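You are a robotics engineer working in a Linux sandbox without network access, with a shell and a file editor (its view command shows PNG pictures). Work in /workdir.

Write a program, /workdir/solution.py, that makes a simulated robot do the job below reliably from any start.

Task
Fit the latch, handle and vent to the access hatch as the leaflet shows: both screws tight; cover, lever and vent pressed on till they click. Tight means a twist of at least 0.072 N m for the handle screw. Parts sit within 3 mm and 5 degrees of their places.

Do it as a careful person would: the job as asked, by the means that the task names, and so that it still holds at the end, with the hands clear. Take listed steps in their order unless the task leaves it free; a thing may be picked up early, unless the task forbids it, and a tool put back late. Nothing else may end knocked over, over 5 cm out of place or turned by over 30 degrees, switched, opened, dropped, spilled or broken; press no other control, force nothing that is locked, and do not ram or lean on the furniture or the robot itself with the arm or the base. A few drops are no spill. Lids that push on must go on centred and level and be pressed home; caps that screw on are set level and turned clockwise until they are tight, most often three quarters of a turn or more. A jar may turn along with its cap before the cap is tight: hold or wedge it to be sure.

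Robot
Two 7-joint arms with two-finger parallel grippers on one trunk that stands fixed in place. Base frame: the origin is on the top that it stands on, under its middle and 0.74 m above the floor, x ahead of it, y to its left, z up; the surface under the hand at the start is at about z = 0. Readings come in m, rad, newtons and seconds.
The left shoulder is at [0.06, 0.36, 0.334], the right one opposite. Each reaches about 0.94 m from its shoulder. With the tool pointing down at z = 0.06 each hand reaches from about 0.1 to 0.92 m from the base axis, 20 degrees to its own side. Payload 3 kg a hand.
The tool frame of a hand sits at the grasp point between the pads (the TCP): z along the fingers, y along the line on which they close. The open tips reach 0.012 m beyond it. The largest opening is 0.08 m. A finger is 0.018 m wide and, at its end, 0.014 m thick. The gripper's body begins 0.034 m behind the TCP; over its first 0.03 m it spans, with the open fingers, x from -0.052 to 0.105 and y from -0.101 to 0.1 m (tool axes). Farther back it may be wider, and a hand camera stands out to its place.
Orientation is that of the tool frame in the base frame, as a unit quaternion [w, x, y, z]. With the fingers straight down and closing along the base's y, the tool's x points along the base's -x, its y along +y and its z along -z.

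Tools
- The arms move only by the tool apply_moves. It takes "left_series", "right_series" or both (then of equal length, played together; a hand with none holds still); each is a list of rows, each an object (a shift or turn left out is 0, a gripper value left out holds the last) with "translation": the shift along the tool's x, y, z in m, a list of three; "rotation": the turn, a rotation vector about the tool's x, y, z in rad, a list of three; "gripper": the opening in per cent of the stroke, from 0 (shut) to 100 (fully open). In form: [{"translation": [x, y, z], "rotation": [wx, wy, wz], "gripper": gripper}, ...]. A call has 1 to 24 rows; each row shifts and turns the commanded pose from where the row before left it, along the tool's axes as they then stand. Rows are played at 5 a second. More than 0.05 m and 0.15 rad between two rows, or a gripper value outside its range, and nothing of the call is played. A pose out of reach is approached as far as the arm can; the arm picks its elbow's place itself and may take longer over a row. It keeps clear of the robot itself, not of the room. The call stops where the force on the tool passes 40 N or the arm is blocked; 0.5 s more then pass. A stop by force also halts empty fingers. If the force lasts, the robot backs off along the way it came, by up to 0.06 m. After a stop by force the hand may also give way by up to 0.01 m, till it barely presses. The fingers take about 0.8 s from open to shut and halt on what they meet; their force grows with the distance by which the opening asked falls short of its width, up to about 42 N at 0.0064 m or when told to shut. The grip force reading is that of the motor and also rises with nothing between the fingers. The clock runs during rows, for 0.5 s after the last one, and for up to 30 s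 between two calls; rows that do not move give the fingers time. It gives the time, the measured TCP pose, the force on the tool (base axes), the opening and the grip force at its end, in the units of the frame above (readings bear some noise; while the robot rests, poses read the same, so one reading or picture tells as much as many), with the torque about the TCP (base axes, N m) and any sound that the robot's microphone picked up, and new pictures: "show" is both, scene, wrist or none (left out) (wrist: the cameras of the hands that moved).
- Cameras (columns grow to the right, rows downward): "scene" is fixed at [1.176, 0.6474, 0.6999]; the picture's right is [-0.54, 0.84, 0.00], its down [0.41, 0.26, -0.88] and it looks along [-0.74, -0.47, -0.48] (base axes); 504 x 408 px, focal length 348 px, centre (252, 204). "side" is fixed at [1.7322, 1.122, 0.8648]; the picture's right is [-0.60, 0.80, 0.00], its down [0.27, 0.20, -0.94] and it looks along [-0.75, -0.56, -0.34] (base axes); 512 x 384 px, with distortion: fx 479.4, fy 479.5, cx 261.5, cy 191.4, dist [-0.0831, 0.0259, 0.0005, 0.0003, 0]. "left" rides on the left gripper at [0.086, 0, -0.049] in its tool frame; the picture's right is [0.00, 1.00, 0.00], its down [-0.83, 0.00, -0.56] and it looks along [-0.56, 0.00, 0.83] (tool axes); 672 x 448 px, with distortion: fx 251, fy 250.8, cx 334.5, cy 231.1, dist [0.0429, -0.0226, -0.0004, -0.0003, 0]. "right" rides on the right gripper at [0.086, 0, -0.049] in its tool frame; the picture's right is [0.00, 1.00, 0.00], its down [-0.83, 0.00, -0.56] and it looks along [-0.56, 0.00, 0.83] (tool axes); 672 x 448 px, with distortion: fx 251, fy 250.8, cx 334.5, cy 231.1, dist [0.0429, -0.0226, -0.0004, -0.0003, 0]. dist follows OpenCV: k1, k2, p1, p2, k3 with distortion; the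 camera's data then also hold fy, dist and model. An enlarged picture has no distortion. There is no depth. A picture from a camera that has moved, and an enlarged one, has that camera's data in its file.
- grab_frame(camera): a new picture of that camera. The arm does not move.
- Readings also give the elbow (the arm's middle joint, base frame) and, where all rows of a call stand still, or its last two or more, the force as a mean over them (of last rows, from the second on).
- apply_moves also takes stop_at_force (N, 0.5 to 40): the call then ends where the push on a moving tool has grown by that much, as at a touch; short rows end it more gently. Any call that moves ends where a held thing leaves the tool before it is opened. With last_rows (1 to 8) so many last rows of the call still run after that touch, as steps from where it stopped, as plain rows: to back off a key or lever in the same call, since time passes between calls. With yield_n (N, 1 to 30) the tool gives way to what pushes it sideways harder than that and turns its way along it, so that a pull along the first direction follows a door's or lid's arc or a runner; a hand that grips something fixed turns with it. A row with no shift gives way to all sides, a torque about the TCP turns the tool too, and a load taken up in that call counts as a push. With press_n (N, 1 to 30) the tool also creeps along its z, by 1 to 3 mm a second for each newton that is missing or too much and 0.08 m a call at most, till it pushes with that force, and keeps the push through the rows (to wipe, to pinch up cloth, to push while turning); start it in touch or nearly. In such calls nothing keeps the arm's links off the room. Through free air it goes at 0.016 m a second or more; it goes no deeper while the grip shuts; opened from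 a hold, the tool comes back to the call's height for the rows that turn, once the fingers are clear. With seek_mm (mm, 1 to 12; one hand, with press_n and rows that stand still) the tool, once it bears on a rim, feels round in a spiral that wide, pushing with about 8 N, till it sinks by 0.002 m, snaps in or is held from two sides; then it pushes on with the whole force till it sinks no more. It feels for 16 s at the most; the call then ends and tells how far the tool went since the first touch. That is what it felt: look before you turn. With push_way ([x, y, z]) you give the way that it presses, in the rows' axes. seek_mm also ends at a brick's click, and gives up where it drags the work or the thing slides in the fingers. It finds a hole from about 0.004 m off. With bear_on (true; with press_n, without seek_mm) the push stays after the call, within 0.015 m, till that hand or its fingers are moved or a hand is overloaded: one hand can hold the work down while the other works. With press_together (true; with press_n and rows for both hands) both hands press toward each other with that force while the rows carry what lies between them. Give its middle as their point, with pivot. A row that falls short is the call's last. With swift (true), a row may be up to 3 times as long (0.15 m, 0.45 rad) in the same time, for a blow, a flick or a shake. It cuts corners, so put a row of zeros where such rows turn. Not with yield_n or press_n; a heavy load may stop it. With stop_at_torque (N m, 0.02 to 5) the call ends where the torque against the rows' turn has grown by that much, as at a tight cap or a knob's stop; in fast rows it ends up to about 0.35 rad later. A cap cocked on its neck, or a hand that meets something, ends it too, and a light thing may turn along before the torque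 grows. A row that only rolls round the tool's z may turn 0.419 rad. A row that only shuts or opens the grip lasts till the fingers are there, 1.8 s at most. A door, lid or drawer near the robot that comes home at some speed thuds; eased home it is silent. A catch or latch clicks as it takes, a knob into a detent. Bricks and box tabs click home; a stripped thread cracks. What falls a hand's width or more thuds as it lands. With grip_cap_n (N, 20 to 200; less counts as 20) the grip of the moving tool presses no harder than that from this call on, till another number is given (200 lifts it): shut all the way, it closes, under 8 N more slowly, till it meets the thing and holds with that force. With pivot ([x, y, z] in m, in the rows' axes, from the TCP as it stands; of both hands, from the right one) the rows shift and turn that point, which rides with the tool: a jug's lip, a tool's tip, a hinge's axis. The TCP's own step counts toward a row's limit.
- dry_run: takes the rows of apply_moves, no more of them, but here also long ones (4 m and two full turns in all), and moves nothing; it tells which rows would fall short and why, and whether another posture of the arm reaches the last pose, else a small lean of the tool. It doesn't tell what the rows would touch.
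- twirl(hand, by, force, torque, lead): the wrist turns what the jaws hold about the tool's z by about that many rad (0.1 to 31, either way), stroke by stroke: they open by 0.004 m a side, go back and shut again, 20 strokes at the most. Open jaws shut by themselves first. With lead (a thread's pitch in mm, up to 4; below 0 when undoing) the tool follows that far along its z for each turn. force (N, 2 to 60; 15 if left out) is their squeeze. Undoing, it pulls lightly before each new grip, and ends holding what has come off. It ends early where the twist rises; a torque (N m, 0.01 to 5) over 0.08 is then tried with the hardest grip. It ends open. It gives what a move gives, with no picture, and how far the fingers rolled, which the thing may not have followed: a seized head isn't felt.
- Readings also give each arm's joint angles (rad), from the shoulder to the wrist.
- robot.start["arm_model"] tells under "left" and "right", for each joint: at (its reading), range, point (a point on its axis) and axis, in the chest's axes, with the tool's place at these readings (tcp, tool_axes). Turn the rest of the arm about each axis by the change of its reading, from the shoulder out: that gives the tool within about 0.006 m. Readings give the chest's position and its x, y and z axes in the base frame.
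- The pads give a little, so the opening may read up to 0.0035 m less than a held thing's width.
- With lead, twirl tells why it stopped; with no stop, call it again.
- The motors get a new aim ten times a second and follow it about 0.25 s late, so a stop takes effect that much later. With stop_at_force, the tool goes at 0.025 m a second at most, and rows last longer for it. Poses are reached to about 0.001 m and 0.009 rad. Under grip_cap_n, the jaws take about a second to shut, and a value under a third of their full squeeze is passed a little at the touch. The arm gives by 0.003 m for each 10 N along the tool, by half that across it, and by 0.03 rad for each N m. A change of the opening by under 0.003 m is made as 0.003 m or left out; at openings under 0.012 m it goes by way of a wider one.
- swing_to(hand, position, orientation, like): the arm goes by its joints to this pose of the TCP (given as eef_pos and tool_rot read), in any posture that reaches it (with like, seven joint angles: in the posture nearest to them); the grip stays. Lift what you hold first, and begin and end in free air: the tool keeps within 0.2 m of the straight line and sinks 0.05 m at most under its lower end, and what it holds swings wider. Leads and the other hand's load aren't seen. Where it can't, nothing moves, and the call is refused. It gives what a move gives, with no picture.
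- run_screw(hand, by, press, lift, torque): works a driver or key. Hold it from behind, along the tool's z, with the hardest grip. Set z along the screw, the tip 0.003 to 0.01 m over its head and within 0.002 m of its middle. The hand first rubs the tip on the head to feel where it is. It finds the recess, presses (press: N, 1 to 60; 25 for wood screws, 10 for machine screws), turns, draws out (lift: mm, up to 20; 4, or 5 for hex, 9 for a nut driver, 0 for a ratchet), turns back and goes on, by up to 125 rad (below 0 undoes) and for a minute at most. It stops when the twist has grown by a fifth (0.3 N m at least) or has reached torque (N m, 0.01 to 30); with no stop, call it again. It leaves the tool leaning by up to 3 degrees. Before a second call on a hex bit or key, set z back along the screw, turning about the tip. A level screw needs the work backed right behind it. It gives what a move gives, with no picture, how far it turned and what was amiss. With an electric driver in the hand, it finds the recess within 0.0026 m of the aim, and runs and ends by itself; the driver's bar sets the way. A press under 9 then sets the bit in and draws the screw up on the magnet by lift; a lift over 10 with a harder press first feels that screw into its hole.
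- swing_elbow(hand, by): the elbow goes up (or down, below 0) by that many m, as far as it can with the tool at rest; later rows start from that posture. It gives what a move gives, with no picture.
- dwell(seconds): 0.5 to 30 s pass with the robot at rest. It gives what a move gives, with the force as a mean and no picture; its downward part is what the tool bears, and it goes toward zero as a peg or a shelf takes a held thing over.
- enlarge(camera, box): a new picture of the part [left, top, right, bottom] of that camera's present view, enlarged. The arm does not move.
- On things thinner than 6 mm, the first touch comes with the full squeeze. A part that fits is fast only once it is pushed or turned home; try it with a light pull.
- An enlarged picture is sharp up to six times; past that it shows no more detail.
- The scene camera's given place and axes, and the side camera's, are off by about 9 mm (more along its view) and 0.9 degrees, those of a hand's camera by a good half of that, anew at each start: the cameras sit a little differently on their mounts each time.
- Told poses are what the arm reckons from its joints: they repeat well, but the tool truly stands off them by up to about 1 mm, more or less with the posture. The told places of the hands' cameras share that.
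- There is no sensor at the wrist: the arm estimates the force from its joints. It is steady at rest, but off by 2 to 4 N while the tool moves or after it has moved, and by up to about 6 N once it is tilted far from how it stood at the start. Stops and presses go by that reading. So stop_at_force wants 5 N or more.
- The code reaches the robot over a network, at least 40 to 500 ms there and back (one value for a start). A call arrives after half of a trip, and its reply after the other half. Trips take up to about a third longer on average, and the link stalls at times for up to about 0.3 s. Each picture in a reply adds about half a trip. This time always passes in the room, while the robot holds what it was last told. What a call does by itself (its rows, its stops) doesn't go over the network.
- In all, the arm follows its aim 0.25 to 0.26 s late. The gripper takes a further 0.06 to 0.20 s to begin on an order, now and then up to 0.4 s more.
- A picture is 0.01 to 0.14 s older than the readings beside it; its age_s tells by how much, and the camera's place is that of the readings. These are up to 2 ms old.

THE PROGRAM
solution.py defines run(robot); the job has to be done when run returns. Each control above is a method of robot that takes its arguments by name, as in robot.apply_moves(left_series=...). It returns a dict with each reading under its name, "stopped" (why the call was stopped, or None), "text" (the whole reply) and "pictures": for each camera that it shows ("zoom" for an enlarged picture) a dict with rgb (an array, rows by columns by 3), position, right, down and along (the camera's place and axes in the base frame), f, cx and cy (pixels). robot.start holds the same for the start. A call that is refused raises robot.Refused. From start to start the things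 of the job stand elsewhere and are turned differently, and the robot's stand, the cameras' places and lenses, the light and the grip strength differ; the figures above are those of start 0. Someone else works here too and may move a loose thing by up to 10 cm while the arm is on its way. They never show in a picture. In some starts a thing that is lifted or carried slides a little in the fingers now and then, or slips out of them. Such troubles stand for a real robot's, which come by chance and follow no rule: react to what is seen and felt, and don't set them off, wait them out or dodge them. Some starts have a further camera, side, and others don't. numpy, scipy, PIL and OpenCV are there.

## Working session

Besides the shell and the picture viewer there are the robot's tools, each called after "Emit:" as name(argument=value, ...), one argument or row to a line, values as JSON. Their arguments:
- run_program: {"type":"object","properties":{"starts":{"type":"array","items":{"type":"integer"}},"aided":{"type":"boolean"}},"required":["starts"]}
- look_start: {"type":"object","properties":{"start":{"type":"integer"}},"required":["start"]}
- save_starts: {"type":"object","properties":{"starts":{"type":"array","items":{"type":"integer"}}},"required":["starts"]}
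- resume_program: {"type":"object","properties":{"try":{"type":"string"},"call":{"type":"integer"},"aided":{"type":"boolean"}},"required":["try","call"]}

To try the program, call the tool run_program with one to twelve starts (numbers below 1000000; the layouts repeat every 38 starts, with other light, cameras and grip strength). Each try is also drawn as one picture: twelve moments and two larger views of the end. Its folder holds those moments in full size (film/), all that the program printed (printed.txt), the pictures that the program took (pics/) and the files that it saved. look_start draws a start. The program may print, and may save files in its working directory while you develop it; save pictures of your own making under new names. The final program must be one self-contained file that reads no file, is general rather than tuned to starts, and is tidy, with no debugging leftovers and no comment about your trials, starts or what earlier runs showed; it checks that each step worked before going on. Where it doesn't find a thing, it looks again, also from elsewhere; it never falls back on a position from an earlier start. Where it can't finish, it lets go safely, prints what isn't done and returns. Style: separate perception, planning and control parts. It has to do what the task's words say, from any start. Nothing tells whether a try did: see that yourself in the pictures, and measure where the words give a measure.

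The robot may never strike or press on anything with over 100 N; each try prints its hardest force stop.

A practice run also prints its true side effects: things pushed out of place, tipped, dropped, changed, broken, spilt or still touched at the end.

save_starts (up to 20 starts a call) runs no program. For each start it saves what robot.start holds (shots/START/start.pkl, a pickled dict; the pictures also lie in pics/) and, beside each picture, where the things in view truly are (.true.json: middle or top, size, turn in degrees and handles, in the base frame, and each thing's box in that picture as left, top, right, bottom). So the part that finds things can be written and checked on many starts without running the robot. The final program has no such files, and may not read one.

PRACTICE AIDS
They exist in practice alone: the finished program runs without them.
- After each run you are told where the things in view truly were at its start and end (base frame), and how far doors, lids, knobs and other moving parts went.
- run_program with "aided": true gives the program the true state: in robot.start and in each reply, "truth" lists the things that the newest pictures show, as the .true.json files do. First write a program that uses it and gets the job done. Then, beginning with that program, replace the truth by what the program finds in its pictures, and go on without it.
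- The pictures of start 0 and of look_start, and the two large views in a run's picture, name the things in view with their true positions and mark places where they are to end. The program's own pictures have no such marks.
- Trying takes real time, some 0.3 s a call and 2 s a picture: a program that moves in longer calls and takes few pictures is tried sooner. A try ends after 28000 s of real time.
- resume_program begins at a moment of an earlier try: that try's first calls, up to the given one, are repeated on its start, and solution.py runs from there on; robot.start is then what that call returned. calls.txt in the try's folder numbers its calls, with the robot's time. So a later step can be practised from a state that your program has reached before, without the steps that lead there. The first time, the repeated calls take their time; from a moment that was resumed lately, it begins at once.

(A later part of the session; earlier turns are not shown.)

```bash
cd /workdir; awk '/STEP 2/,0' runs/034_start130/log.txt | cut -c1-150 | grep -v refit | head -120
```

```text
STEP 2 fit the spindle real 311
  #95 t188 14 confirm spindle s0.76 sh0.78 d [0.1 0.3 0.3][-0.1 -0.1 3.8]
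  #95 t188 TAKE spindle lean 7 open 16  tcp [0.0 0.4 30.0]
  #97 t192 15 glance spindle s0.85 sh0.82 d [1.0 1.0 1.2][-0.0 0.0 -2.3]
  #101 t200 REPLY row 6 (right hand): the held thing left the tool; the comman  z 113.1 F [1.2 1.9 -1.1]
Trouble while trying to fit the spindle: the spindle slipped out of the fingers.
  #107 t210 16 locate_hatch hatch s0.89 sh1.00 d [0.3 -0.4 0.0][0.0 -0.0 0.0]
  #112 t219 17 confirm spindle s0.83 sh0.80 d [-1.8 -0.9 -0.5][0.1 -0.3 7.4]
  #112 t219 TAKE spindle lean 22 open 16  tcp [0.0 1.1 29.8]
  #114 t223 18 glance spindle s0.86 sh0.82 d [0.7 1.7 0.5][0.0 0.0 -0.9]
  #119 t232 19 measure_load spindle s0.83 sh0.75 d [1.0 0.0 0.5][-0.3 1.1 0.3]
  #119 t232 gap 6.8
  #121 t234 20 measure_load spindle s0.73 sh0.74 d [-1.1 -0.0 0.4][-0.0 -1.9 0.1]
  #124 t236 22 measure_load spindle s0.73 sh0.75 d [0.0 0.0 -0.2][0.1 0.1 0.0]
  #127 t241 REPLY row 12 (right hand): touch as was asked; the commanded pose   z 99.6 F [0.3 0.7 1.6]
  #129 t244 REPLY row 4 (right hand): touch as was asked; the commanded pose n  z 99.5 F [1.6 0.8 1.5]
  #131 t245 24 measure_load spindle s0.76 sh0.75 d [0.1 -0.1 0.1][0.2 -0.4 -0.4]
  #134 t250 REPLY row 12 (right hand): touch as was asked; the commanded pose   z 99.4 F [0.3 0.0 0.1]
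  #136 t253 REPLY row 4 (right hand): touch as was asked; the commanded pose n  z 99.4 F [1.0 0.7 0.3]
  #138 t254 26 measure_load spindle s0.75 sh0.75 d [0.9 -0.2 -0.5][0.4 1.6 -0.6]
  #141 t258 REPLY row 4 (right hand): touch as was asked; the commanded pose n  z 121.6 F [0.8 -0.1 0.0]
  #143 t260 REPLY row 3 (right hand): touch as was asked; the commanded pose n  z 121.5 F [1.2 -0.2 -0.1]
  #145 t261 28 measure_load spindle s0.73 sh0.75 d [-0.8 -0.1 0.6][0.2 -1.5 -0.5]
  #148 t265 REPLY row 4 (right hand): touch as was asked; the commanded pose n  z 121.3 F [1.0 0.0 0.3]
  #150 t267 REPLY row 4 (right hand): touch as was asked; the commanded pose n  z 121.1 F [0.7 -0.2 0.2]
  #152 t268 30 measure_load spindle s0.78 sh0.74 d [-0.4 -0.1 0.1][0.4 -0.4 -0.1]
  #155 t272 REPLY row 4 (right hand): touch as was asked; the commanded pose n  z 121.0 F [-0.4 0.3 0.3]
  #157 t274 REPLY row 4 (right hand): touch as was asked; the commanded pose n  z 120.9 F [0.6 1.3 0.5]
  #159 t275 32 measure_load spindle s0.73 sh0.72 d [-0.1 -0.1 0.1][0.2 0.4 -0.2]
  #162 t279 REPLY row 5 (right hand): touch as was asked; the commanded pose n  z 120.7 F [0.9 1.1 0.2]
  #164 t281 REPLY row 4 (right hand): touch as was asked; the commanded pose n  z 120.9 F [0.8 0.5 -0.1]
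  #166 t282 34 measure_load spindle s0.74 sh0.71 d [-0.6 -0.1 0.5][0.1 -1.1 -0.1]
  #169 t286 REPLY row 4 (right hand): touch as was asked; the commanded pose n  z 120.5 F [0.6 0.7 -0.3]
  #171 t288 REPLY row 3 (right hand): touch as was asked; the commanded pose n  z 120.5 F [0.6 1.1 -0.1]
  #173 t289 36 measure_load spindle s0.74 sh0.73 d [0.1 0.1 0.3][-0.3 0.6 0.0]
  #176 t293 REPLY row 5 (right hand): touch as was asked; the commanded pose n  z 120.4 F [0.5 0.5 -0.6]
  #178 t295 REPLY row 3 (right hand): touch as was asked; the commanded pose n  z 120.2 F [0.6 0.1 -0.5]
  #180 t296 38 measure_load spindle s0.73 sh0.72 d [-0.4 -0.1 0.6][0.1 -0.5 -0.5]
  #183 t300 REPLY row 5 (right hand): touch as was asked; the commanded pose n  z 120.3 F [0.8 0.7 0.0]
  #185 t302 REPLY row 3 (right hand): touch as was asked; the commanded pose n  z 119.8 F [0.7 0.3 -0.4]
  #187 t303 40 measure_load spindle s0.75 sh0.74 d [-0.6 0.3 0.1][-0.5 -1.0 0.9]
  #190 t307 REPLY row 6 (right hand): touch as was asked; the commanded pose n  z 119.6 F [0.6 0.4 0.5]
  #192 t309 REPLY row 3 (right hand): touch as was asked; the commanded pose n  z 119.5 F [0.6 0.0 0.6]
Trouble while trying to fit the spindle: the spindle does not go into its seat.
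  #199 t318 42 locate_hatch hatch s0.89 sh0.98 d [-0.3 -0.4 0.0][-0.0 0.0 0.0]
  #202 t324 REPLY row 8 (right hand): touch as was asked; the commanded pose n  z 131.8 F [0.7 0.5 0.9]
  #204 t327 REPLY row 3 (right hand): touch as was asked; the commanded pose n  z 132.1 F [0.8 0.4 1.1]
  #204 t327 LETGO spindle lean 0 F [0.8 0.4 1.1] at [-40.2 -41.8 101.7][18.1 -9.5 -58.8]
  #211 t337 43 confirm spindle s0.37 sh1.00 d [-3.7 -2.0 0.2][1.1 3.4 12.6]
  #221 t353 44 confirm spindle s0.86 sh1.00 d [-0.4 -0.4 -0.1][-0.1 -0.0 0.2]
  #221 t353 TAKE spindle lean 7 open 16  tcp [9.9 -0.0 -28.3]
  #223 t364 45 glance spindle s0.85 sh1.00 d [0.1 -0.2 0.1][0.0 0.0 -0.1]
  #228 t371 46 measure_load spindle s0.96 sh0.82 d [-0.4 -0.2 0.3][0.2 1.0 0.1]
  #228 t371 gap 6.8
  #230 t374 47 measure_load spindle s0.96 sh0.82 d [0.1 0.1 -0.1][-0.1 0.3 -0.1]
  #232 t377 LETGO spindle lean 7 F [-0.7 -0.5 1.7] at [44.6 50.4 59.9][-23.1 -87.4 -23.8]
  #239 t387 48 confirm spindle s0.83 sh1.00 d [0.3 -0.1 -0.2][0.0 -0.3 0.0]
  #239 t387 TAKE spindle lean 0 open 16  tcp [10.0 -0.0 27.0]
  #241 t399 49 glance spindle s0.86 sh1.00 d [0.1 0.3 -0.7][0.0 0.0 -0.0]
  #246 t406 50 measure_load spindle s0.97 sh0.84 d [0.0 -0.1 -0.1][0.1 0.5 0.1]
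  #246 t406 gap 6.8
  #248 t408 51 measure_load spindle s0.97 sh0.84 d [-0.0 0.0 0.0][-0.1 0.0 -0.0]
  #250 t412 LETGO spindle lean 0 F [-0.7 -0.1 0.5] at [44.9 50.1 60.4][-23.6 -87.8 -23.2]
  #257 t421 52 confirm spindle s0.86 sh1.00 d [0.0 0.1 -0.1][-0.1 -0.4 -0.4]
  #257 t421 TAKE spindle lean 0 open 16  tcp [9.7 0.0 0.0]
  #259 t433 53 glance spindle s0.85 sh1.00 d [0.0 0.6 -0.5][0.0 0.0 0.1]
  #264 t441 54 measure_load spindle s0.95 sh0.58 d [0.8 -0.1 -0.0][0.0 -0.3 -0.0]
  #264 t441 gap 6.8
  #266 t442 55 measure_load spindle s0.96 sh0.58 d [0.1 -0.0 -0.1][0.0 0.1 0.0]
  #268 t446 LETGO spindle lean 0 F [0.1 0.7 0.8] at [45.7 49.8 59.7][-23.6 -87.7 -23.1]
  #275 t455 56 confirm spindle s0.84 sh1.00 d [0.0 0.1 -0.1][-0.1 -0.2 -0.0]
  #275 t455 TAKE spindle lean 0 open 16  tcp [9.7 0.0 0.0]
  #277 t467 57 glance spindle s0.86 sh1.00 d [-0.3 0.4 -0.5][0.0 0.0 0.1]
  #282 t474 58 measure_load spindle s0.96 sh0.57 d [0.3 -0.2 -0.2][0.2 -0.1 0.1]
  #282 t474 gap 6.8
  #284 t476 59 measure_load spindle s0.96 sh0.57 d [0.3 0.0 -0.3][0.0 0.5 0.1]
  #286 t480 LETGO spindle lean 0 F [0.2 0.5 0.4] at [45.2 50.3 60.4][-0.0 -90.4 0.2]
  #293 t489 60 confirm spindle s0.85 sh1.00 d [0.1 0.4 -0.1][-0.2 0.1 0.2]
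  #293 t489 TAKE spindle lean 0 open 16  tcp [9.7 -0.0 -0.0]
  #295 t501 61 glance spindle s0.75 sh1.00 d [-0.4 0.3 -0.6][0.0 0.0 0.1]
  #300 t508 62 measure_load spindle s0.96 sh0.59 d [1.2 -0.1 -0.3][0.2 0.3 -0.1]
  #300 t508 gap 6.8
  #302 t510 63 measure_load spindle s0.95 sh0.58 d [-0.0 -0.0 0.1][0.1 -0.3 0.1]
  #304 t514 LETGO spindle lean 0 F [-0.1 0.3 0.3] at [44.6 50.3 59.8][-23.4 -87.5 -23.5]
  #311 t523 64 confirm spindle s0.85 sh1.00 d [0.4 -0.0 -0.1][-0.2 0.1 0.0]
  #311 t523 TAKE spindle lean 0 open 16  tcp [9.7 0.0 0.0]
  #313 t535 65 glance spindle s0.86 sh1.00 d [-0.3 0.5 -0.6][0.0 0.0 -0.0]
  #318 t542 66 measure_load spindle s0.97 sh0.57 d [0.8 -0.1 0.0][0.4 -0.3 0.1]
  #318 t542 gap 6.8
  #320 t544 67 measure_load spindle s0.95 sh0.59 d [0.3 0.0 -0.3][0.1 0.5 -0.0]
  #322 t548 LETGO spindle lean 0 F [0.3 0.4 0.6] at [45.1 50.1 60.6][0.5 -90.6 -0.2]
  #329 t557 68 confirm spindle s0.86 sh1.00 d [0.2 0.3 -0.1][-0.2 0.2 -0.0]
  #329 t557 TAKE spindle lean 0 open 16  tcp [9.7 -0.0 -0.0]
  #331 t570 69 glance spindle s0.79 sh1.00 d [-0.3 -0.1 -0.5][0.0 0.0 0.2]
  #336 t577 70 measure_load spindle s0.96 sh0.57 d [0.2 -0.1 -0.6][0.1 0.4 0.0]
  #336 t577 gap 6.8
  #338 t579 71 measure_load spindle s0.96 sh0.57 d [-0.1 -0.0 0.2][0.0 -0.3 0.0]
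  #340 t583 LETGO spindle lean 0 F [-1.3 -1.0 0.3] at [44.9 50.3 59.7][-23.3 -87.5 -23.5]
  #347 t592 72 confirm spindle s0.85 sh1.00 d [0.2 -0.0 -0.1][-0.2 0.1 0.1]
  #347 t592 TAKE spindle lean 0 open 16  tcp [9.7 -0.0 -0.0]
  #349 t604 73 glance spindle s0.88 sh1.00 d [-0.2 0.6 -0.5][0.0 0.0 -0.0]
  #354 t611 74 measure_load spindle s0.96 sh0.57 d [0.5 -0.2 -0.4][-0.1 -0.1 0.1]
  #354 t611 gap 6.8
  #356 t613 75 measure_load spindle s0.96 sh0.57 d [0.3 0.0 -0.3][-0.2 0.4 0.0]
  #358 t617 LETGO spindle lean 0 F [-0.6 1.0 1.2] at [45.0 49.8 60.4][-0.0 -90.6 0.1]
  #365 t626 76 confirm spindle s0.84 sh1.00 d [0.3 0.4 -0.2][-0.3 0.1 0.1]
  #365 t626 TAKE spindle lean 0 open 16  tcp [9.7 -0.0 -0.0]
  #367 t637 77 glance spindle s0.79 sh0.95 d [-0.3 0.3 -0.9][0.0 0.0 -0.0]
  #372 t645 78 measure_load spindle s0.96 sh0.57 d [0.7 -0.1 -0.9][0.0 0.3 -0.1]
  #372 t645 gap 7.2
  #374 t647 79 measure_load spindle s0.96 sh0.57 d [-0.1 -0.1 0.1][0.0 -0.3 0.1]
  #376 t650 LETGO spindle lean 0 F [-0.7 0.6 1.4] at [45.2 50.8 59.8][-23.2 -87.5 -23.8]
Trouble while trying to fit the spindle: the spindle could not be got into the right grip.
  #383 t661 80 locate_hatch hatch s0.86 sh1.00 d [0.3 0.4 0.0][0.0 -0.0 0.0]
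  #387 t668 81 confirm spindle s0.77 sh1.00 d [-0.2 -0.4 -0.2][0.1 -0.2 0.1]
  #387 t668 TAKE spindle lean 0 open 16  tcp [9.7 -0.0 -0.0]
  #389 t677 82 glance spindle s0.86 sh1.00 d [-0.3 0.9 -0.6][-0.0 -0.0 0.1]
  #393 t684 REPLY row 5 (right hand): the held thing left the tool; the comman  z 97.9 F [-1.2 0.5 0.7]
Trouble while trying to fit the spindle: the spindle slipped out of the fingers.
  #398 t692 83 locate_hatch hatch s0.86 sh1.00 d [0.2 -0.1 0.0][0.0 -0.0 -0.0]
```

```bash
cd /workdir; ls runs/034_start130/my | sed -n 15,45p | tr '\n' ' '; cat dev/mm.py; cd runs/034_start130/my; python3 /workdir/dev/mm.py 3 0.8 019_* 021_* 022_* 023_* 026_* 027_* 028_* 029_* 041_*
```

```text
015_glance_spindle.jpg 016_locate_hatch_hatch.jpg 017_confirm_spindle.jpg 018_glance_spindle.jpg 019_measure_load_spindle.jpg 020_measure_load_spindle.jpg 021_refit_hatch_hatch.jpg 022_measure_load_spindle.jpg 023_refit_hatch_hatch.jpg 024_measure_load_spindle.jpg 025_refit_hatch_hatch.jpg 026_measure_load_spindle.jpg 027_refit_hatch_hatch.jpg 028_measure_load_spindle.jpg 029_refit_hatch_hatch.jpg 030_measure_load_spindle.jpg 031_refit_hatch_hatch.jpg 032_measure_load_spindle.jpg 033_refit_hatch_hatch.jpg 034_measure_load_spindle.jpg 035_refit_hatch_hatch.jpg 036_measure_load_spindle.jpg 037_refit_hatch_hatch.jpg 038_measure_load_spindle.jpg 039_refit_hatch_hatch.jpg 040_measure_load_spindle.jpg 041_refit_hatch_hatch.jpg 042_locate_hatch_hatch.jpg 043_confirm_spindle.jpg 044_confirm_spindle.jpg 045_glance_spindle.jpg import sys,cv2,numpy as np
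# usage: mm.py cols scale files... (keeps aspect; pads)
cols=int(sys.argv[1]); sc=float(sys.argv[2]); ims=[]
for f in sys.argv[3:]:
    i=cv2.imread(f)
    for k in range(0,i.shape[1],672) if i.shape[1]%672==0 else [None]:
        j=i if k is None else i[:,k:k+672]
        j=cv2.resize(j,(int(672*sc),int(448*sc)),interpolation=cv2.INTER_AREA if sc<1 else cv2.INTER_CUBIC)
        cv2.putText(j,f.split('/')[-1][:-4],(4,14),0,0.5,(0,255,255),1); ims.append(j)
while len(ims)%cols: ims.append(np.zeros_like(ims[0]))
cv2.imwrite('/workdir/pics/m.png',np.vstack([np.hstack(ims[i:i+cols]) for i in range(0,len(ims),cols)]))
```

View /workdir/pics/m.png

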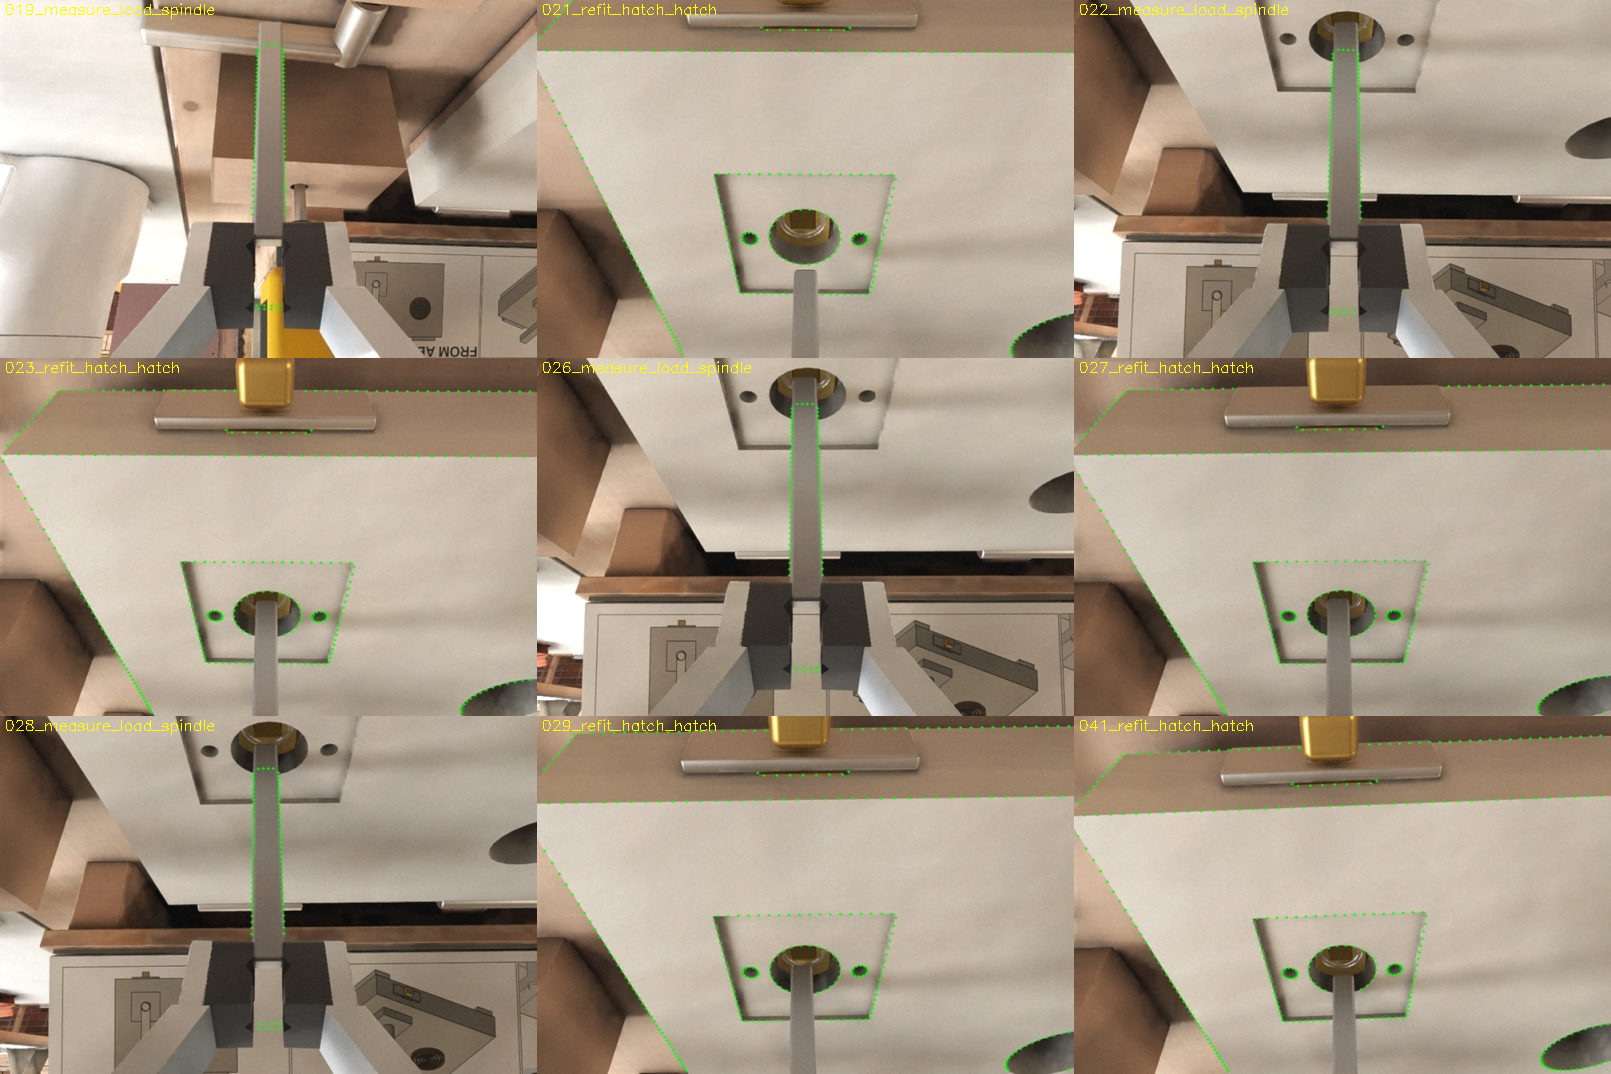

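```bash
cd /workdir; awk '/STEP 3/,0' runs/034_start138/log.txt | cut -c1-150 | grep -v refit | head -150
```

```text
STEP 3 fit the cassette real 381
  #126 t237 22 confirm cassette s0.86 sh1.00 d [-0.3 -0.0 0.1][0.0 -0.1 -0.4]
  #126 t237 TAKE cassette lean 0 open 32  tcp [0.0 0.0 17.2]
  #128 t240 23 glance cassette s0.85 sh1.00 d [-0.5 -0.4 -0.1][0.0 0.0 -0.4]
  #133 t250 24 measure_load cassette s0.90 sh0.79 d [-0.8 0.4 0.2][-0.2 0.9 0.0]
  #133 t250 gap 22.0
  #135 t252 25 measure_load cassette s0.98 sh0.78 d [-0.0 0.0 0.0][0.2 -0.1 -0.0]
  #138 t254 27 measure_load cassette s0.94 sh0.78 d [0.1 0.0 -0.0][0.1 0.1 -0.0]
  #141 t260 REPLY row 15 (left hand): touch as was asked; the commanded pose n  z 69.5 F [0.6 0.6 0.4]
  #141 t260 LETGO cassette lean 1 F [0.6 0.6 0.4] at [-61.6 38.3 52.1][0.3 -0.1 -29.9]
  #148 t269 30 inspect cassette s0.85 sh0.86 d [0.6 -0.5 6.5][2.0 -13.0 -1.2]
Trouble while trying to fit the cassette: the cassette is 0.8 mm beside its seat, 6.5 mm out of it and 13 degrees askew.
  #152 t276 31 locate_hatch hatch s0.94 sh0.99 d [0.4 -0.1 0.0][0.0 -0.0 0.0]
  #156 t282 33 inspect cassette s0.85 sh0.89 d [0.5 -0.3 7.0][1.4 -14.4 -1.0]
  #160 t293 REPLY row 24 (left hand): touch as was asked; the commanded pose n  z 73.3 F [0.7 0.4 1.9]
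  #162 t295 REPLY row 5 (left hand): touch as was asked; the commanded pose no  z 73.0 F [-0.2 0.7 1.8]
  #168 t302 35 inspect cassette s0.50 sh0.90 d [0.6 0.3 0.6][0.5 -1.7 0.4]
  #168 t302 36 inspect cassette s0.73 sh0.89 d [-0.5 -0.4 7.1][-2.5 -14.8 -0.3]
Trouble while trying to fit the cassette: the cassette is 0.6 mm beside its seat, 7.1 mm out of it and 15 degrees askew.
  #172 t308 37 locate_hatch hatch s0.94 sh0.96 d [0.3 0.0 0.0][0.0 -0.0 0.0]
  #199 t352 38 review cassette s0.71 sh0.62 d [0.5 0.4 -0.0][0.1 -0.1 5.1]
  #199 t352 39 review plate s0.77 sh1.00 d [0.1 0.2 0.2][0.3 -0.2 0.2]
  #199 t352 40 review screw s0.69 sh1.00 d [0.3 -0.1 0.2][0.1 -0.1 0.9]
  #199 t352 41 review screw s0.71 sh1.00 d [0.5 -0.3 0.1][0.0 -0.0 -2.7]
  #199 t352 42 review cover s0.77 sh1.00 d [0.6 0.3 0.2][0.1 0.1 0.0]
  #199 t352 43 review lever s0.78 sh1.00 d [0.3 0.3 0.0][-0.1 0.0 0.1]
  #199 t352 44 review vent s0.89 sh1.00 d [0.2 0.6 0.1][0.0 -0.1 0.2]
  #204 t359 46 inspect cassette s0.87 sh0.86 d [-0.4 -0.0 6.1][0.2 -16.9 1.1]
  #207 t368 REPLY row 24 (left hand): touch as was asked; the commanded pose n  z 72.5 F [1.2 0.8 -1.1]
  #215 t378 48 inspect cassette s0.74 sh0.78 d [0.4 0.0 -1.3][1.2 -3.1 0.2]
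 ck 4 call 215
STEP 4 fit the rose plate real 578
  #219 t385 49 confirm plate s0.91 sh1.00 d [-0.5 0.1 0.2][-0.2 0.0 -0.0]
  #219 t385 TAKE rose plate lean 0 open 60  tcp [-0.0 -0.0 16.7]
  #221 t389 50 glance plate s0.94 sh1.00 d [-0.2 -0.0 0.6][0.0 0.0 0.1]
  #226 t399 51 measure_load plate s0.92 sh0.91 d [-0.5 0.5 -1.2][-0.1 -0.5 0.1]
  #226 t399 gap 51.4
  #227 t402 REPLY stopped (left hand): the held thing left the tool; the comma  z 122.4 F [0.5 0.9 -0.7]
Trouble while trying to fit the rose plate: the plate slipped out of the fingers.
  #232 t409 52 locate_hatch hatch s0.90 sh0.99 d [0.3 0.0 0.0][0.0 -0.0 0.0]
  #243 t427 53 confirm plate s0.92 sh1.00 d [-0.9 0.3 0.2][0.1 0.1 0.2]
  #243 t427 TAKE rose plate lean 8 open 60  tcp [0.0 -1.5 16.5]
  #246 t431 54 glance plate s0.92 sh1.00 d [0.1 -0.2 0.5][-0.0 -0.0 -0.1]
  #251 t442 55 measure_load plate s0.94 sh0.91 d [-0.1 0.5 0.4][0.0 -0.0 0.1]
  #251 t442 gap 51.4
  #253 t445 56 measure_load plate s0.61 sh0.91 d [1.7 -0.6 0.2][-0.0 -0.4 -0.5]
  #253 t445 57 measure_load plate s0.92 sh0.93 d [0.6 0.0 4.2][0.1 4.9 -0.3]
  #256 t447 59 measure_load plate s0.91 sh0.93 d [0.0 -0.0 0.0][0.0 0.0 -0.0]
  #259 t452 LETGO rose plate lean 12 F [-0.5 1.0 -1.1] at [-61.7 38.0 52.9][-0.1 0.1 -180.0]
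  #266 t461 62 inspect plate s0.82 sh0.82 d [0.8 0.2 0.1][0.1 -0.5 0.1]
 ck 5 call 266
STEP 5 fit the first screw real 694
  #270 t467 63 confirm screw s0.75 sh1.00 d [-0.2 0.4 0.1][0.1 -0.2 -0.2]
  #270 t467 MAKEWAY first screw False
  #270 t467 DRAG [250.6 20.2 -0.0][-0.0 -0.0 2.2] -> [295.6 50.2 -0.0][0.0 0.0 2.2]
  #283 t510 65 locate_hatch hatch s0.90 sh0.83 d [-0.3 -0.9 0.0][-0.0 -0.0 0.1]
  #287 t517 66 confirm screw s0.82 sh1.00 d [0.1 -0.4 0.0][0.1 -0.1 -0.1]
  #287 t517 TAKE first screw lean 8 open 72 nudged tcp [9.8 -1.3 -7.9]
  #292 t540 67 glance screw s0.85 sh1.00 d [0.1 0.2 0.2][0.0 -0.0 0.2]
  #298 t559 68 measure_load screw s0.61 sh0.13 d [3.0 1.2 1.6][-13.5 -8.0 -14.3]
  #298 t559 69 measure_load screw s0.57 sh0.07 d [-0.9 0.3 -2.5][1.3 57.7 -0.1]
  #298 t559 gap 2.4
  #301 t564 70 measure_load screw s0.20 sh0.02 d [1.6 1.2 0.2][1.4 0.8 2.1]
  #301 t564 71 measure_load screw s0.20 sh0.02 d [-1.2 -0.0 -2.7][-0.3 66.2 -0.3]
Trouble while trying to fit the first screw: the first screw does not sit in the fingers as it should.
  #302 t566 REPLY stopped (left hand): the held thing left the tool; the comma  z 178.6 F [0.8 1.3 0.4]
Trouble while trying to fit the first screw: the screw slipped out of the fingers.
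  #308 t574 72 locate_hatch hatch s0.91 sh0.80 d [0.2 -0.1 0.0][-0.0 -0.0 -0.0]
  #334 t615 73 review screw s0.64 sh1.00 d [0.1 -0.5 0.0][0.0 -0.0 -2.4]
  #334 t615 74 review cover s0.82 sh1.00 d [0.2 0.3 0.0][0.1 -0.1 0.3]
  #334 t615 75 review lever s0.76 sh1.00 d [0.1 0.2 -0.0][-0.1 -0.0 0.0]
  #334 t615 76 review vent s0.92 sh1.00 d [0.0 0.7 0.0][-0.0 -0.0 0.3]
  #338 t625 77 confirm screw s0.53 sh1.00 d [-1.4 -12.7 0.0][-0.0 0.0 175.1]
  #338 t625 78 confirm screw s0.52 sh1.00 d [-0.0 -1.4 -1.9][-3.3 -0.5 1.2]
  #348 t643 79 locate_hatch hatch s0.85 sh0.82 d [-0.3 0.2 0.0][0.0 -0.0 -0.1]
  #378 t695 80 locate_hatch hatch s0.92 sh0.80 d [-0.1 -0.1 0.0][0.0 -0.0 0.1]
  #409 t748 81 confirm screw s0.54 sh1.00 d [-0.9 0.9 -0.0][-0.0 0.0 -1.8]
  #409 t748 82 confirm screw s0.56 sh1.00 d [0.2 -1.5 -1.6][-0.4 -0.9 -1.4]
Trouble while trying to fit the first screw: the first screw was not found.
  #413 t758 83 locate_hatch hatch s0.87 sh0.88 d [0.3 -0.0 0.0][0.0 -0.0 0.0]
  #423 t778 84 locate_hatch hatch s0.91 sh0.84 d [0.0 0.1 0.0][-0.0 -0.0 -0.1]
  #454 t831 85 confirm screw s0.45 sh0.93 d [-0.4 1.3 -0.0][-0.0 -0.1 11.8]
  #454 t831 86 confirm screw s0.68 sh0.44 d [-5.7 -3.1 -0.7][-0.9 6.8 9.6]
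  #458 t840 87 locate_hatch hatch s0.90 sh0.81 d [0.0 0.1 0.0][-0.0 -0.0 0.0]
Trouble while trying to fit the first screw: the first screw was not found.
  #488 t895 88 locate_hatch hatch s0.92 sh0.80 d [-0.0 -0.2 0.0][0.0 -0.0 -0.0]
  #514 t935 89 review screw s0.70 sh1.00 d [0.6 -0.5 0.0][0.0 -0.0 -3.2]
  #514 t935 90 review cover s0.81 sh1.00 d [0.1 0.3 0.0][0.1 -0.1 0.3]
  #514 t935 91 review lever s0.78 sh1.00 d [0.1 0.4 0.0][-0.1 -0.0 0.0]
  #514 t935 92 review vent s0.92 sh1.00 d [0.2 0.4 0.0][-0.0 -0.0 0.0]
  #524 t957 93 locate_hatch hatch s0.90 sh0.84 d [-0.0 0.1 0.0][-0.0 -0.0 -0.0]
  #552 t1006 94 locate_hatch hatch s0.93 sh0.80 d [-0.0 0.0 0.0][0.0 -0.0 0.0]
  #583 t1057 95 confirm screw s0.55 sh1.00 d [-1.0 -12.5 -0.0][-0.0 -0.1 174.7]
  #583 t1057 96 confirm screw s0.55 sh1.00 d [-0.8 -4.2 -0.4][-8.1 -0.0 -1.9]
  #583 t1057 MAKEWAY first screw False
Trouble while trying to fit the first screw: the hand can't get at the first screw.
  #587 t1086 97 locate_hatch hatch s0.89 sh0.83 d [0.1 -0.1 0.0][0.0 -0.0 0.0]
  #591 t1091 98 confirm screw s0.54 sh1.00 d [-0.1 0.6 -0.0][0.0 -0.0 0.0]
  #591 t1091 99 confirm screw s0.55 sh1.00 d [-0.7 -2.9 0.9][-1.1 -0.1 -0.6]
  #606 t1119 100 locate_hatch hatch s0.91 sh0.83 d [0.0 0.1 0.0][-0.0 -0.0 -0.1]
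  #637 t1173 101 confirm screw s0.21 sh1.00 d [0.5 -0.3 -0.0][-0.0 0.0 13.3]
  #637 t1173 102 confirm screw s0.20 sh1.00 d [-0.3 0.4 -0.6][2.1 10.3 0.6]
  #642 t1186 103 locate_hatch hatch s0.89 sh0.84 d [-0.2 0.0 0.0][0.0 -0.0 -0.0]
Trouble while trying to fit the first screw: the first screw was not found.
  #673 t1240 104 locate_hatch hatch s0.92 sh0.80 d [0.0 -0.1 0.0][-0.0 -0.0 0.0]
  #700 t1283 105 review screw s0.67 sh1.00 d [0.4 -0.5 0.0][0.0 -0.0 -3.2]
  #700 t1283 106 review cover s0.81 sh1.00 d [0.2 0.3 0.0][0.1 -0.1 0.3]
  #700 t1283 107 review lever s0.76 sh1.00 d [0.2 0.3 0.0][-0.1 0.0 0.0]
  #700 t1283 108 review vent s0.91 sh1.00 d [0.1 0.6 0.0][-0.0 -0.0 -0.5]
  #704 t1293 109 confirm screw s0.55 sh1.00 d [-1.2 -12.4 0.0][-0.0 -0.2 175.1]
  #704 t1293 110 confirm screw s0.54 sh1.00 d [-1.6 -3.1 0.4][-7.8 -0.0 -1.1]
  #704 t1293 MAKEWAY first screw False
Trouble while trying to fit the first screw: the hand can't get at the first screw.
GAVE UP fit the first screw
END real 1790 calls 704 t 1292.8
```

```bash
cd /workdir; awk '/STEP 5/,/STEP 7/' runs/034_start127/log.txt | cut -c1-260 | grep -v -E "refit|measure_load" | head -70; grep -B8 -A8 "lever is not where" runs/034_start127/log.txt | cut -c1-160
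```

```text
STEP 5 fit the first screw real 425
  #162 t257 38 confirm screw s0.85 sh1.00 d [-0.6 0.6 0.1][-0.1 0.1 -0.4]
  #162 t257 MAKEWAY first screw False
  #162 t257 DRAG [256.9 39.5 -0.0][-0.0 0.0 1.5] -> [286.9 39.5 -0.0][-0.0 -0.0 16.5]
  #176 t299 40 locate_hatch hatch s0.88 sh0.80 d [-1.3 -0.3 0.0][-0.0 0.0 -0.0]
  #180 t306 41 confirm screw s0.83 sh1.00 d [0.3 -0.3 0.1][-0.1 0.1 0.1]
  #180 t306 TAKE first screw lean 22 open 13  tcp [9.3 0.0 3.9]
  #183 t318 42 glance screw s0.81 sh1.00 d [0.5 0.6 0.9][-0.0 0.0 -0.0]
Trouble while trying to fit the first screw: the fingers missed the first screw.
  #193 t335 43 locate_hatch hatch s0.83 sh0.84 d [-0.1 -0.2 0.0][0.0 -0.0 0.1]
  #199 t344 44 confirm screw s0.07 sh1.00 d [-0.8 1.0 -0.0][-0.0 0.0 -14.4]
  #199 t344 45 confirm screw s0.08 sh1.00 d [-4.3 -3.5 0.9][1.2 -2.0 0.2]
  #211 t365 46 confirm screw s0.77 sh1.00 d [0.1 0.4 0.0][-0.1 -0.0 -0.9]
  #211 t365 MAKEWAY first screw False
  #211 t365 PARK vent
  #215 t387 47 confirm vent s0.88 sh1.00 d [-0.5 0.3 -0.0][-0.1 0.2 -0.8]
  #215 t387 TAKE vent lean 0 open 66  tcp [0.0 0.0 20.9]
  #217 t394 48 glance vent s0.88 sh1.00 d [0.3 0.1 0.4][-0.0 0.0 0.7]
  #222 t404 gap 56.2
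  #226 t411 LETGO vent lean 0 F [-0.3 -1.0 -1.5] at [-25.2 200.4 0.5][-0.1 0.1 29.1]
  #228 t415 DRAG [284.4 39.1 -0.0][0.0 -0.0 15.9] -> [314.4 39.1 -0.0][-0.0 -0.0 15.9]
  #241 t436 52 locate_hatch hatch s0.87 sh0.81 d [-0.8 -0.7 0.0][0.0 0.0 0.2]
  #245 t442 53 confirm screw s0.83 sh1.00 d [-0.2 0.2 0.1][-0.2 -0.1 0.4]
  #245 t442 MAKEWAY first screw False
  #245 t442 DRAG [310.0 36.2 -0.0][0.0 -0.0 15.9] -> [325.0 36.1 -0.0][-0.0 -0.0 15.9]
  #258 t470 55 locate_hatch hatch s0.88 sh0.80 d [-1.5 -0.6 0.0][-0.0 0.0 -0.0]
  #262 t476 56 confirm screw s0.82 sh1.00 d [-0.4 0.1 0.0][-0.2 -0.1 -0.0]
  #262 t476 MAKEWAY first screw False
  #262 t476 DRAG [320.9 34.6 -0.0][-0.0 -0.0 15.8] -> [350.9 34.5 -0.0][-0.0 -0.0 15.8]
  #275 t504 58 locate_hatch hatch s0.87 sh0.80 d [-1.2 -0.6 0.0][-0.0 0.0 0.1]
  #279 t510 59 confirm screw s0.80 sh1.00 d [0.6 0.1 0.1][-0.1 -0.0 -0.1]
  #279 t510 TAKE first screw lean 8 open 35  tcp [9.8 -1.3 -7.9]
  #283 t523 60 glance screw s0.80 sh1.00 d [0.1 -0.2 0.0][0.0 0.0 -0.2]
  #288 t533 gap 25.0
  #295 t544 LETGO first screw lean 13 F [1.2 -1.3 0.2] at [64.8 60.5 61.2][-49.2 -83.8 -94.7]
  #302 t553 67 confirm screw s0.60 sh1.00 d [-2.1 -1.3 -0.1][-0.1 -0.0 -10.2]
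  #302 t553 68 confirm screw s0.60 sh0.95 d [-2.7 -1.7 -3.1][3.8 6.2 -7.3]
  #302 t553 TAKE first screw lean 46 open 17  tcp [8.7 0.0 5.6]
  #304 t558 69 glance screw s0.65 sh1.00 d [0.1 0.3 -0.2][0.0 0.0 0.7]
  #309 t565 gap 7.7
  #321 t580 LETGO first screw lean 37 F [-0.4 0.0 0.8] at [-81.2 38.2 70.2][0.1 -0.2 -120.0]
  #328 t590 81 inspect screw s0.86 sh0.76 d [0.4 -0.2 5.2][0.3 0.5 0.0]
  #328 t590 82 inspect screw s0.66 sh0.77 d [1.8 -0.6 -0.7][19.9 13.9 1.7]
  #328 t590 83 inspect hole s0.62 sh1.00 d [-0.2 0.0 -0.1][0.0 0.0 -0.0]
 ck 6 call 328
STEP 6 fit the second screw real 993
  #333 t602 84 confirm screw s0.74 sh1.00 d [-0.6 0.6 0.0][0.0 0.0 0.6]
  #333 t602 TAKE second screw lean 23 open 17  tcp [9.5 0.0 2.0]
  #335 t615 REPLY stopped (left hand): the arm was blocked (arm near the robot  z 129.9 F [0.5 -0.7 -0.8]
Trouble while trying to fit the second screw: the arm did not get to where it was sent.
  #343 t629 85 locate_hatch hatch s0.89 sh0.86 d [0.5 -0.1 -0.0][0.0 0.0 -0.1]
  #349 t641 86 confirm screw s0.75 sh1.00 d [0.1 -0.0 0.0][0.1 0.1 -0.1]
  #349 t641 TAKE second screw lean 23 open 17  tcp [9.5 0.0 2.0]
  #351 t654 REPLY stopped (left hand): the arm was blocked (arm near the robot  z 129.7 F [0.3 0.7 -1.0]
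Trouble while trying to fit the second screw: the arm did not get to where it was sent.
  #352 t656 REPLY  left hand out of reach, approached as far as the arm can: row 8 (row 8: joint 5, 7 at its end (1 is at the shoulder); short by 0.008 m and 0.0 rad) z 181.8 F [0.2 -1.2 -0.4]
  #359 t667 87 locate_hatch hatch s0.88 sh0.83 d [-0.1 0.0 0.0][0.0 0.0 0.1]
  #383 t701 88 review screw s0.66 sh1.00 d [-0.1 -0.3 0.0][-0.1 -0.0 -1.1]
  #383 t701 89 review cover s0.80 sh1.00 d [-0.1 0.1 0.0][0.0 0.1 0.1]
  #383 t701 90 review lever s0.70 sh1.00 d [-0.1 0.7 0.0][0.1 0.1 -0.1]
  #383 t701 91 review vent s0.87 sh1.00 d [0.1 1.1 -0.0][0.1 0.0 -0.0]
  #388 t708 92 confirm screw s0.79 sh1.00 d [0.2 -0.1 0.0][-0.1 -0.0 0.1]
  #388 t708 TAKE second screw lean 23 open 17  tcp [9.5 -0.0 2.0]
  #392 t728 93 glance screw s0.84 sh1.00 d [-0.0 0.3 0.1][0.0 0.0 0.4]
  #394 t734 REPLY row 20 (left hand): the force on the tool passed its limit a  z 14.9 F [0.0 2.9 -1.7]
  #397 t738 gap 7.7
REFUSED swing_to {'hand': '', 'position': [0.302, 0.183, 0.134], 'orientation': [0.173, 0.51, 0.836, -0.105], 'like': [-1.581, 0.24, 1.695, 2.884, -2.111, -0.12, 1.122]} from [-1.197, 0.604, 1.26, 2.855, -2.063, 0.229, 0.909] [0.317, 0.1653, 0.0945] it found n
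REFUSED swing_to {'hand': '', 'position': [0.321, 0.173, 0.126], 'orientation': [0.197, 0.506, 0.834, -0.102], 'like': [-1.389, 0.422, 1.478, 2.869, -2.087, 0.054, 1.016]} from [-1.197, 0.604, 1.26, 2.855, -2.063, 0.229, 0.909] [0.317, 0.1653, 0.0945] it found
REFUSED swing_to {'hand': '', 'position': [0.302, 0.183, 0.134], 'orientation': [0.173, 0.51, 0.836, -0.105], 'like': [-1.581, 0.24, 1.695, 2.884, -2.111, -0.12, 1.122]} from [-1.374, 0.398, 1.471, 2.859, -2.119, 0.03, 1.065] [0.3204, 0.1736, 0.1261] it found 
REFUSED swing_to {'hand': '', 'position': [0.512, 0.185, 0.146], 'orientation': [0.22, 0.538, 0.813, -0.034], 'like': [-1.078, 0.552, 1.181, 2.534, -1.412, 0.198, 0.162]} from [-2.297, 0.382, 2.712, 2.608, -2.747, -0.539, 1.904] [0.31, 0.1535, 0.2773] it found
  #595 t1090 164 confirm lever s0.29 sh1.00 d [3.3 -2.5 -0.2][9.4 0.9 1.0]
  #599 t1100 165 locate_hatch hatch s0.89 sh0.75 d [-0.1 0.8 0.0][0.0 0.0 0.1]
  #627 t1144 166 confirm lever s0.50 sh1.00 d [-0.3 0.8 -0.2][3.0 1.0 0.6]
  #631 t1150 167 confirm lever s0.52 sh1.00 d [-2.9 -1.7 1.4][3.3 -2.8 -0.9]
  #631 t1150 168 confirm lever s0.69 sh1.00 d [0.0 -0.3 4.0][11.0 0.1 -0.5]
  #635 t1156 169 confirm lever s0.22 sh0.96 d [-4.0 -6.5 -2.8][5.9 2.1 -3.0]
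  #635 t1156 TAKE lever lean 3 open 28  tcp [-0.4 0.0 21.0]
  #637 t1168 170 glance lever s0.45 sh1.00 d [-1.0 2.1 0.5][0.0 0.0 1.0]
Trouble while trying to fit the lever: the lever is not where it was.
  #641 t1174 171 locate_hatch hatch s0.93 sh0.70 d [-0.3 -0.1 0.0][-0.0 0.0 -0.0]
  #645 t1180 172 confirm lever s0.39 sh1.00 d [-2.0 -0.8 0.0][4.1 -0.6 -1.0]
  #645 t1180 173 confirm lever s0.66 sh1.00 d [-2.9 1.2 3.0][2.5 -1.7 1.1]
  #645 t1180 TAKE lever lean 6 open 28  tcp [-0.4 0.0 21.0]
  #647 t1183 174 glance lever s0.74 sh1.00 d [-0.1 0.2 0.2][-0.0 0.0 -0.1]
  #653 t1193 175 measure_load lever s0.81 sh0.34 d [0.1 -0.0 -1.0][0.1 -0.8 -0.1]
  #653 t1193 gap 20.0
  #655 t1196 176 measure_load lever s0.94 sh0.33 d [0.8 -0.1 -0.4][-0.0 -0.5 0.0]
```

```bash
cd /workdir/runs/034_start138/my; python3 /workdir/dev/mm.py 3 0.8 066_* 067_* 068_* 070_* 077_* 086_*; grep -n -E "^ *(29[2-9]|30[0-3]) " ../calls.txt | cut -c1-200
```

```text
292:292 539.8 s enlarge
293:293 541.0 s apply_moves
294:294 546.5 s apply_moves
295:295 550.9 s apply_moves
296:296 552.4 s apply_moves
297:297 558.9 s apply_moves
298:298 559.0 s enlarge
299:299 561.7 s swing_to
300:300 563.5 s swing_to
301:301 563.7 s enlarge
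302:302 565.8 s swing_to
303:303 567.5 s apply_moves
```

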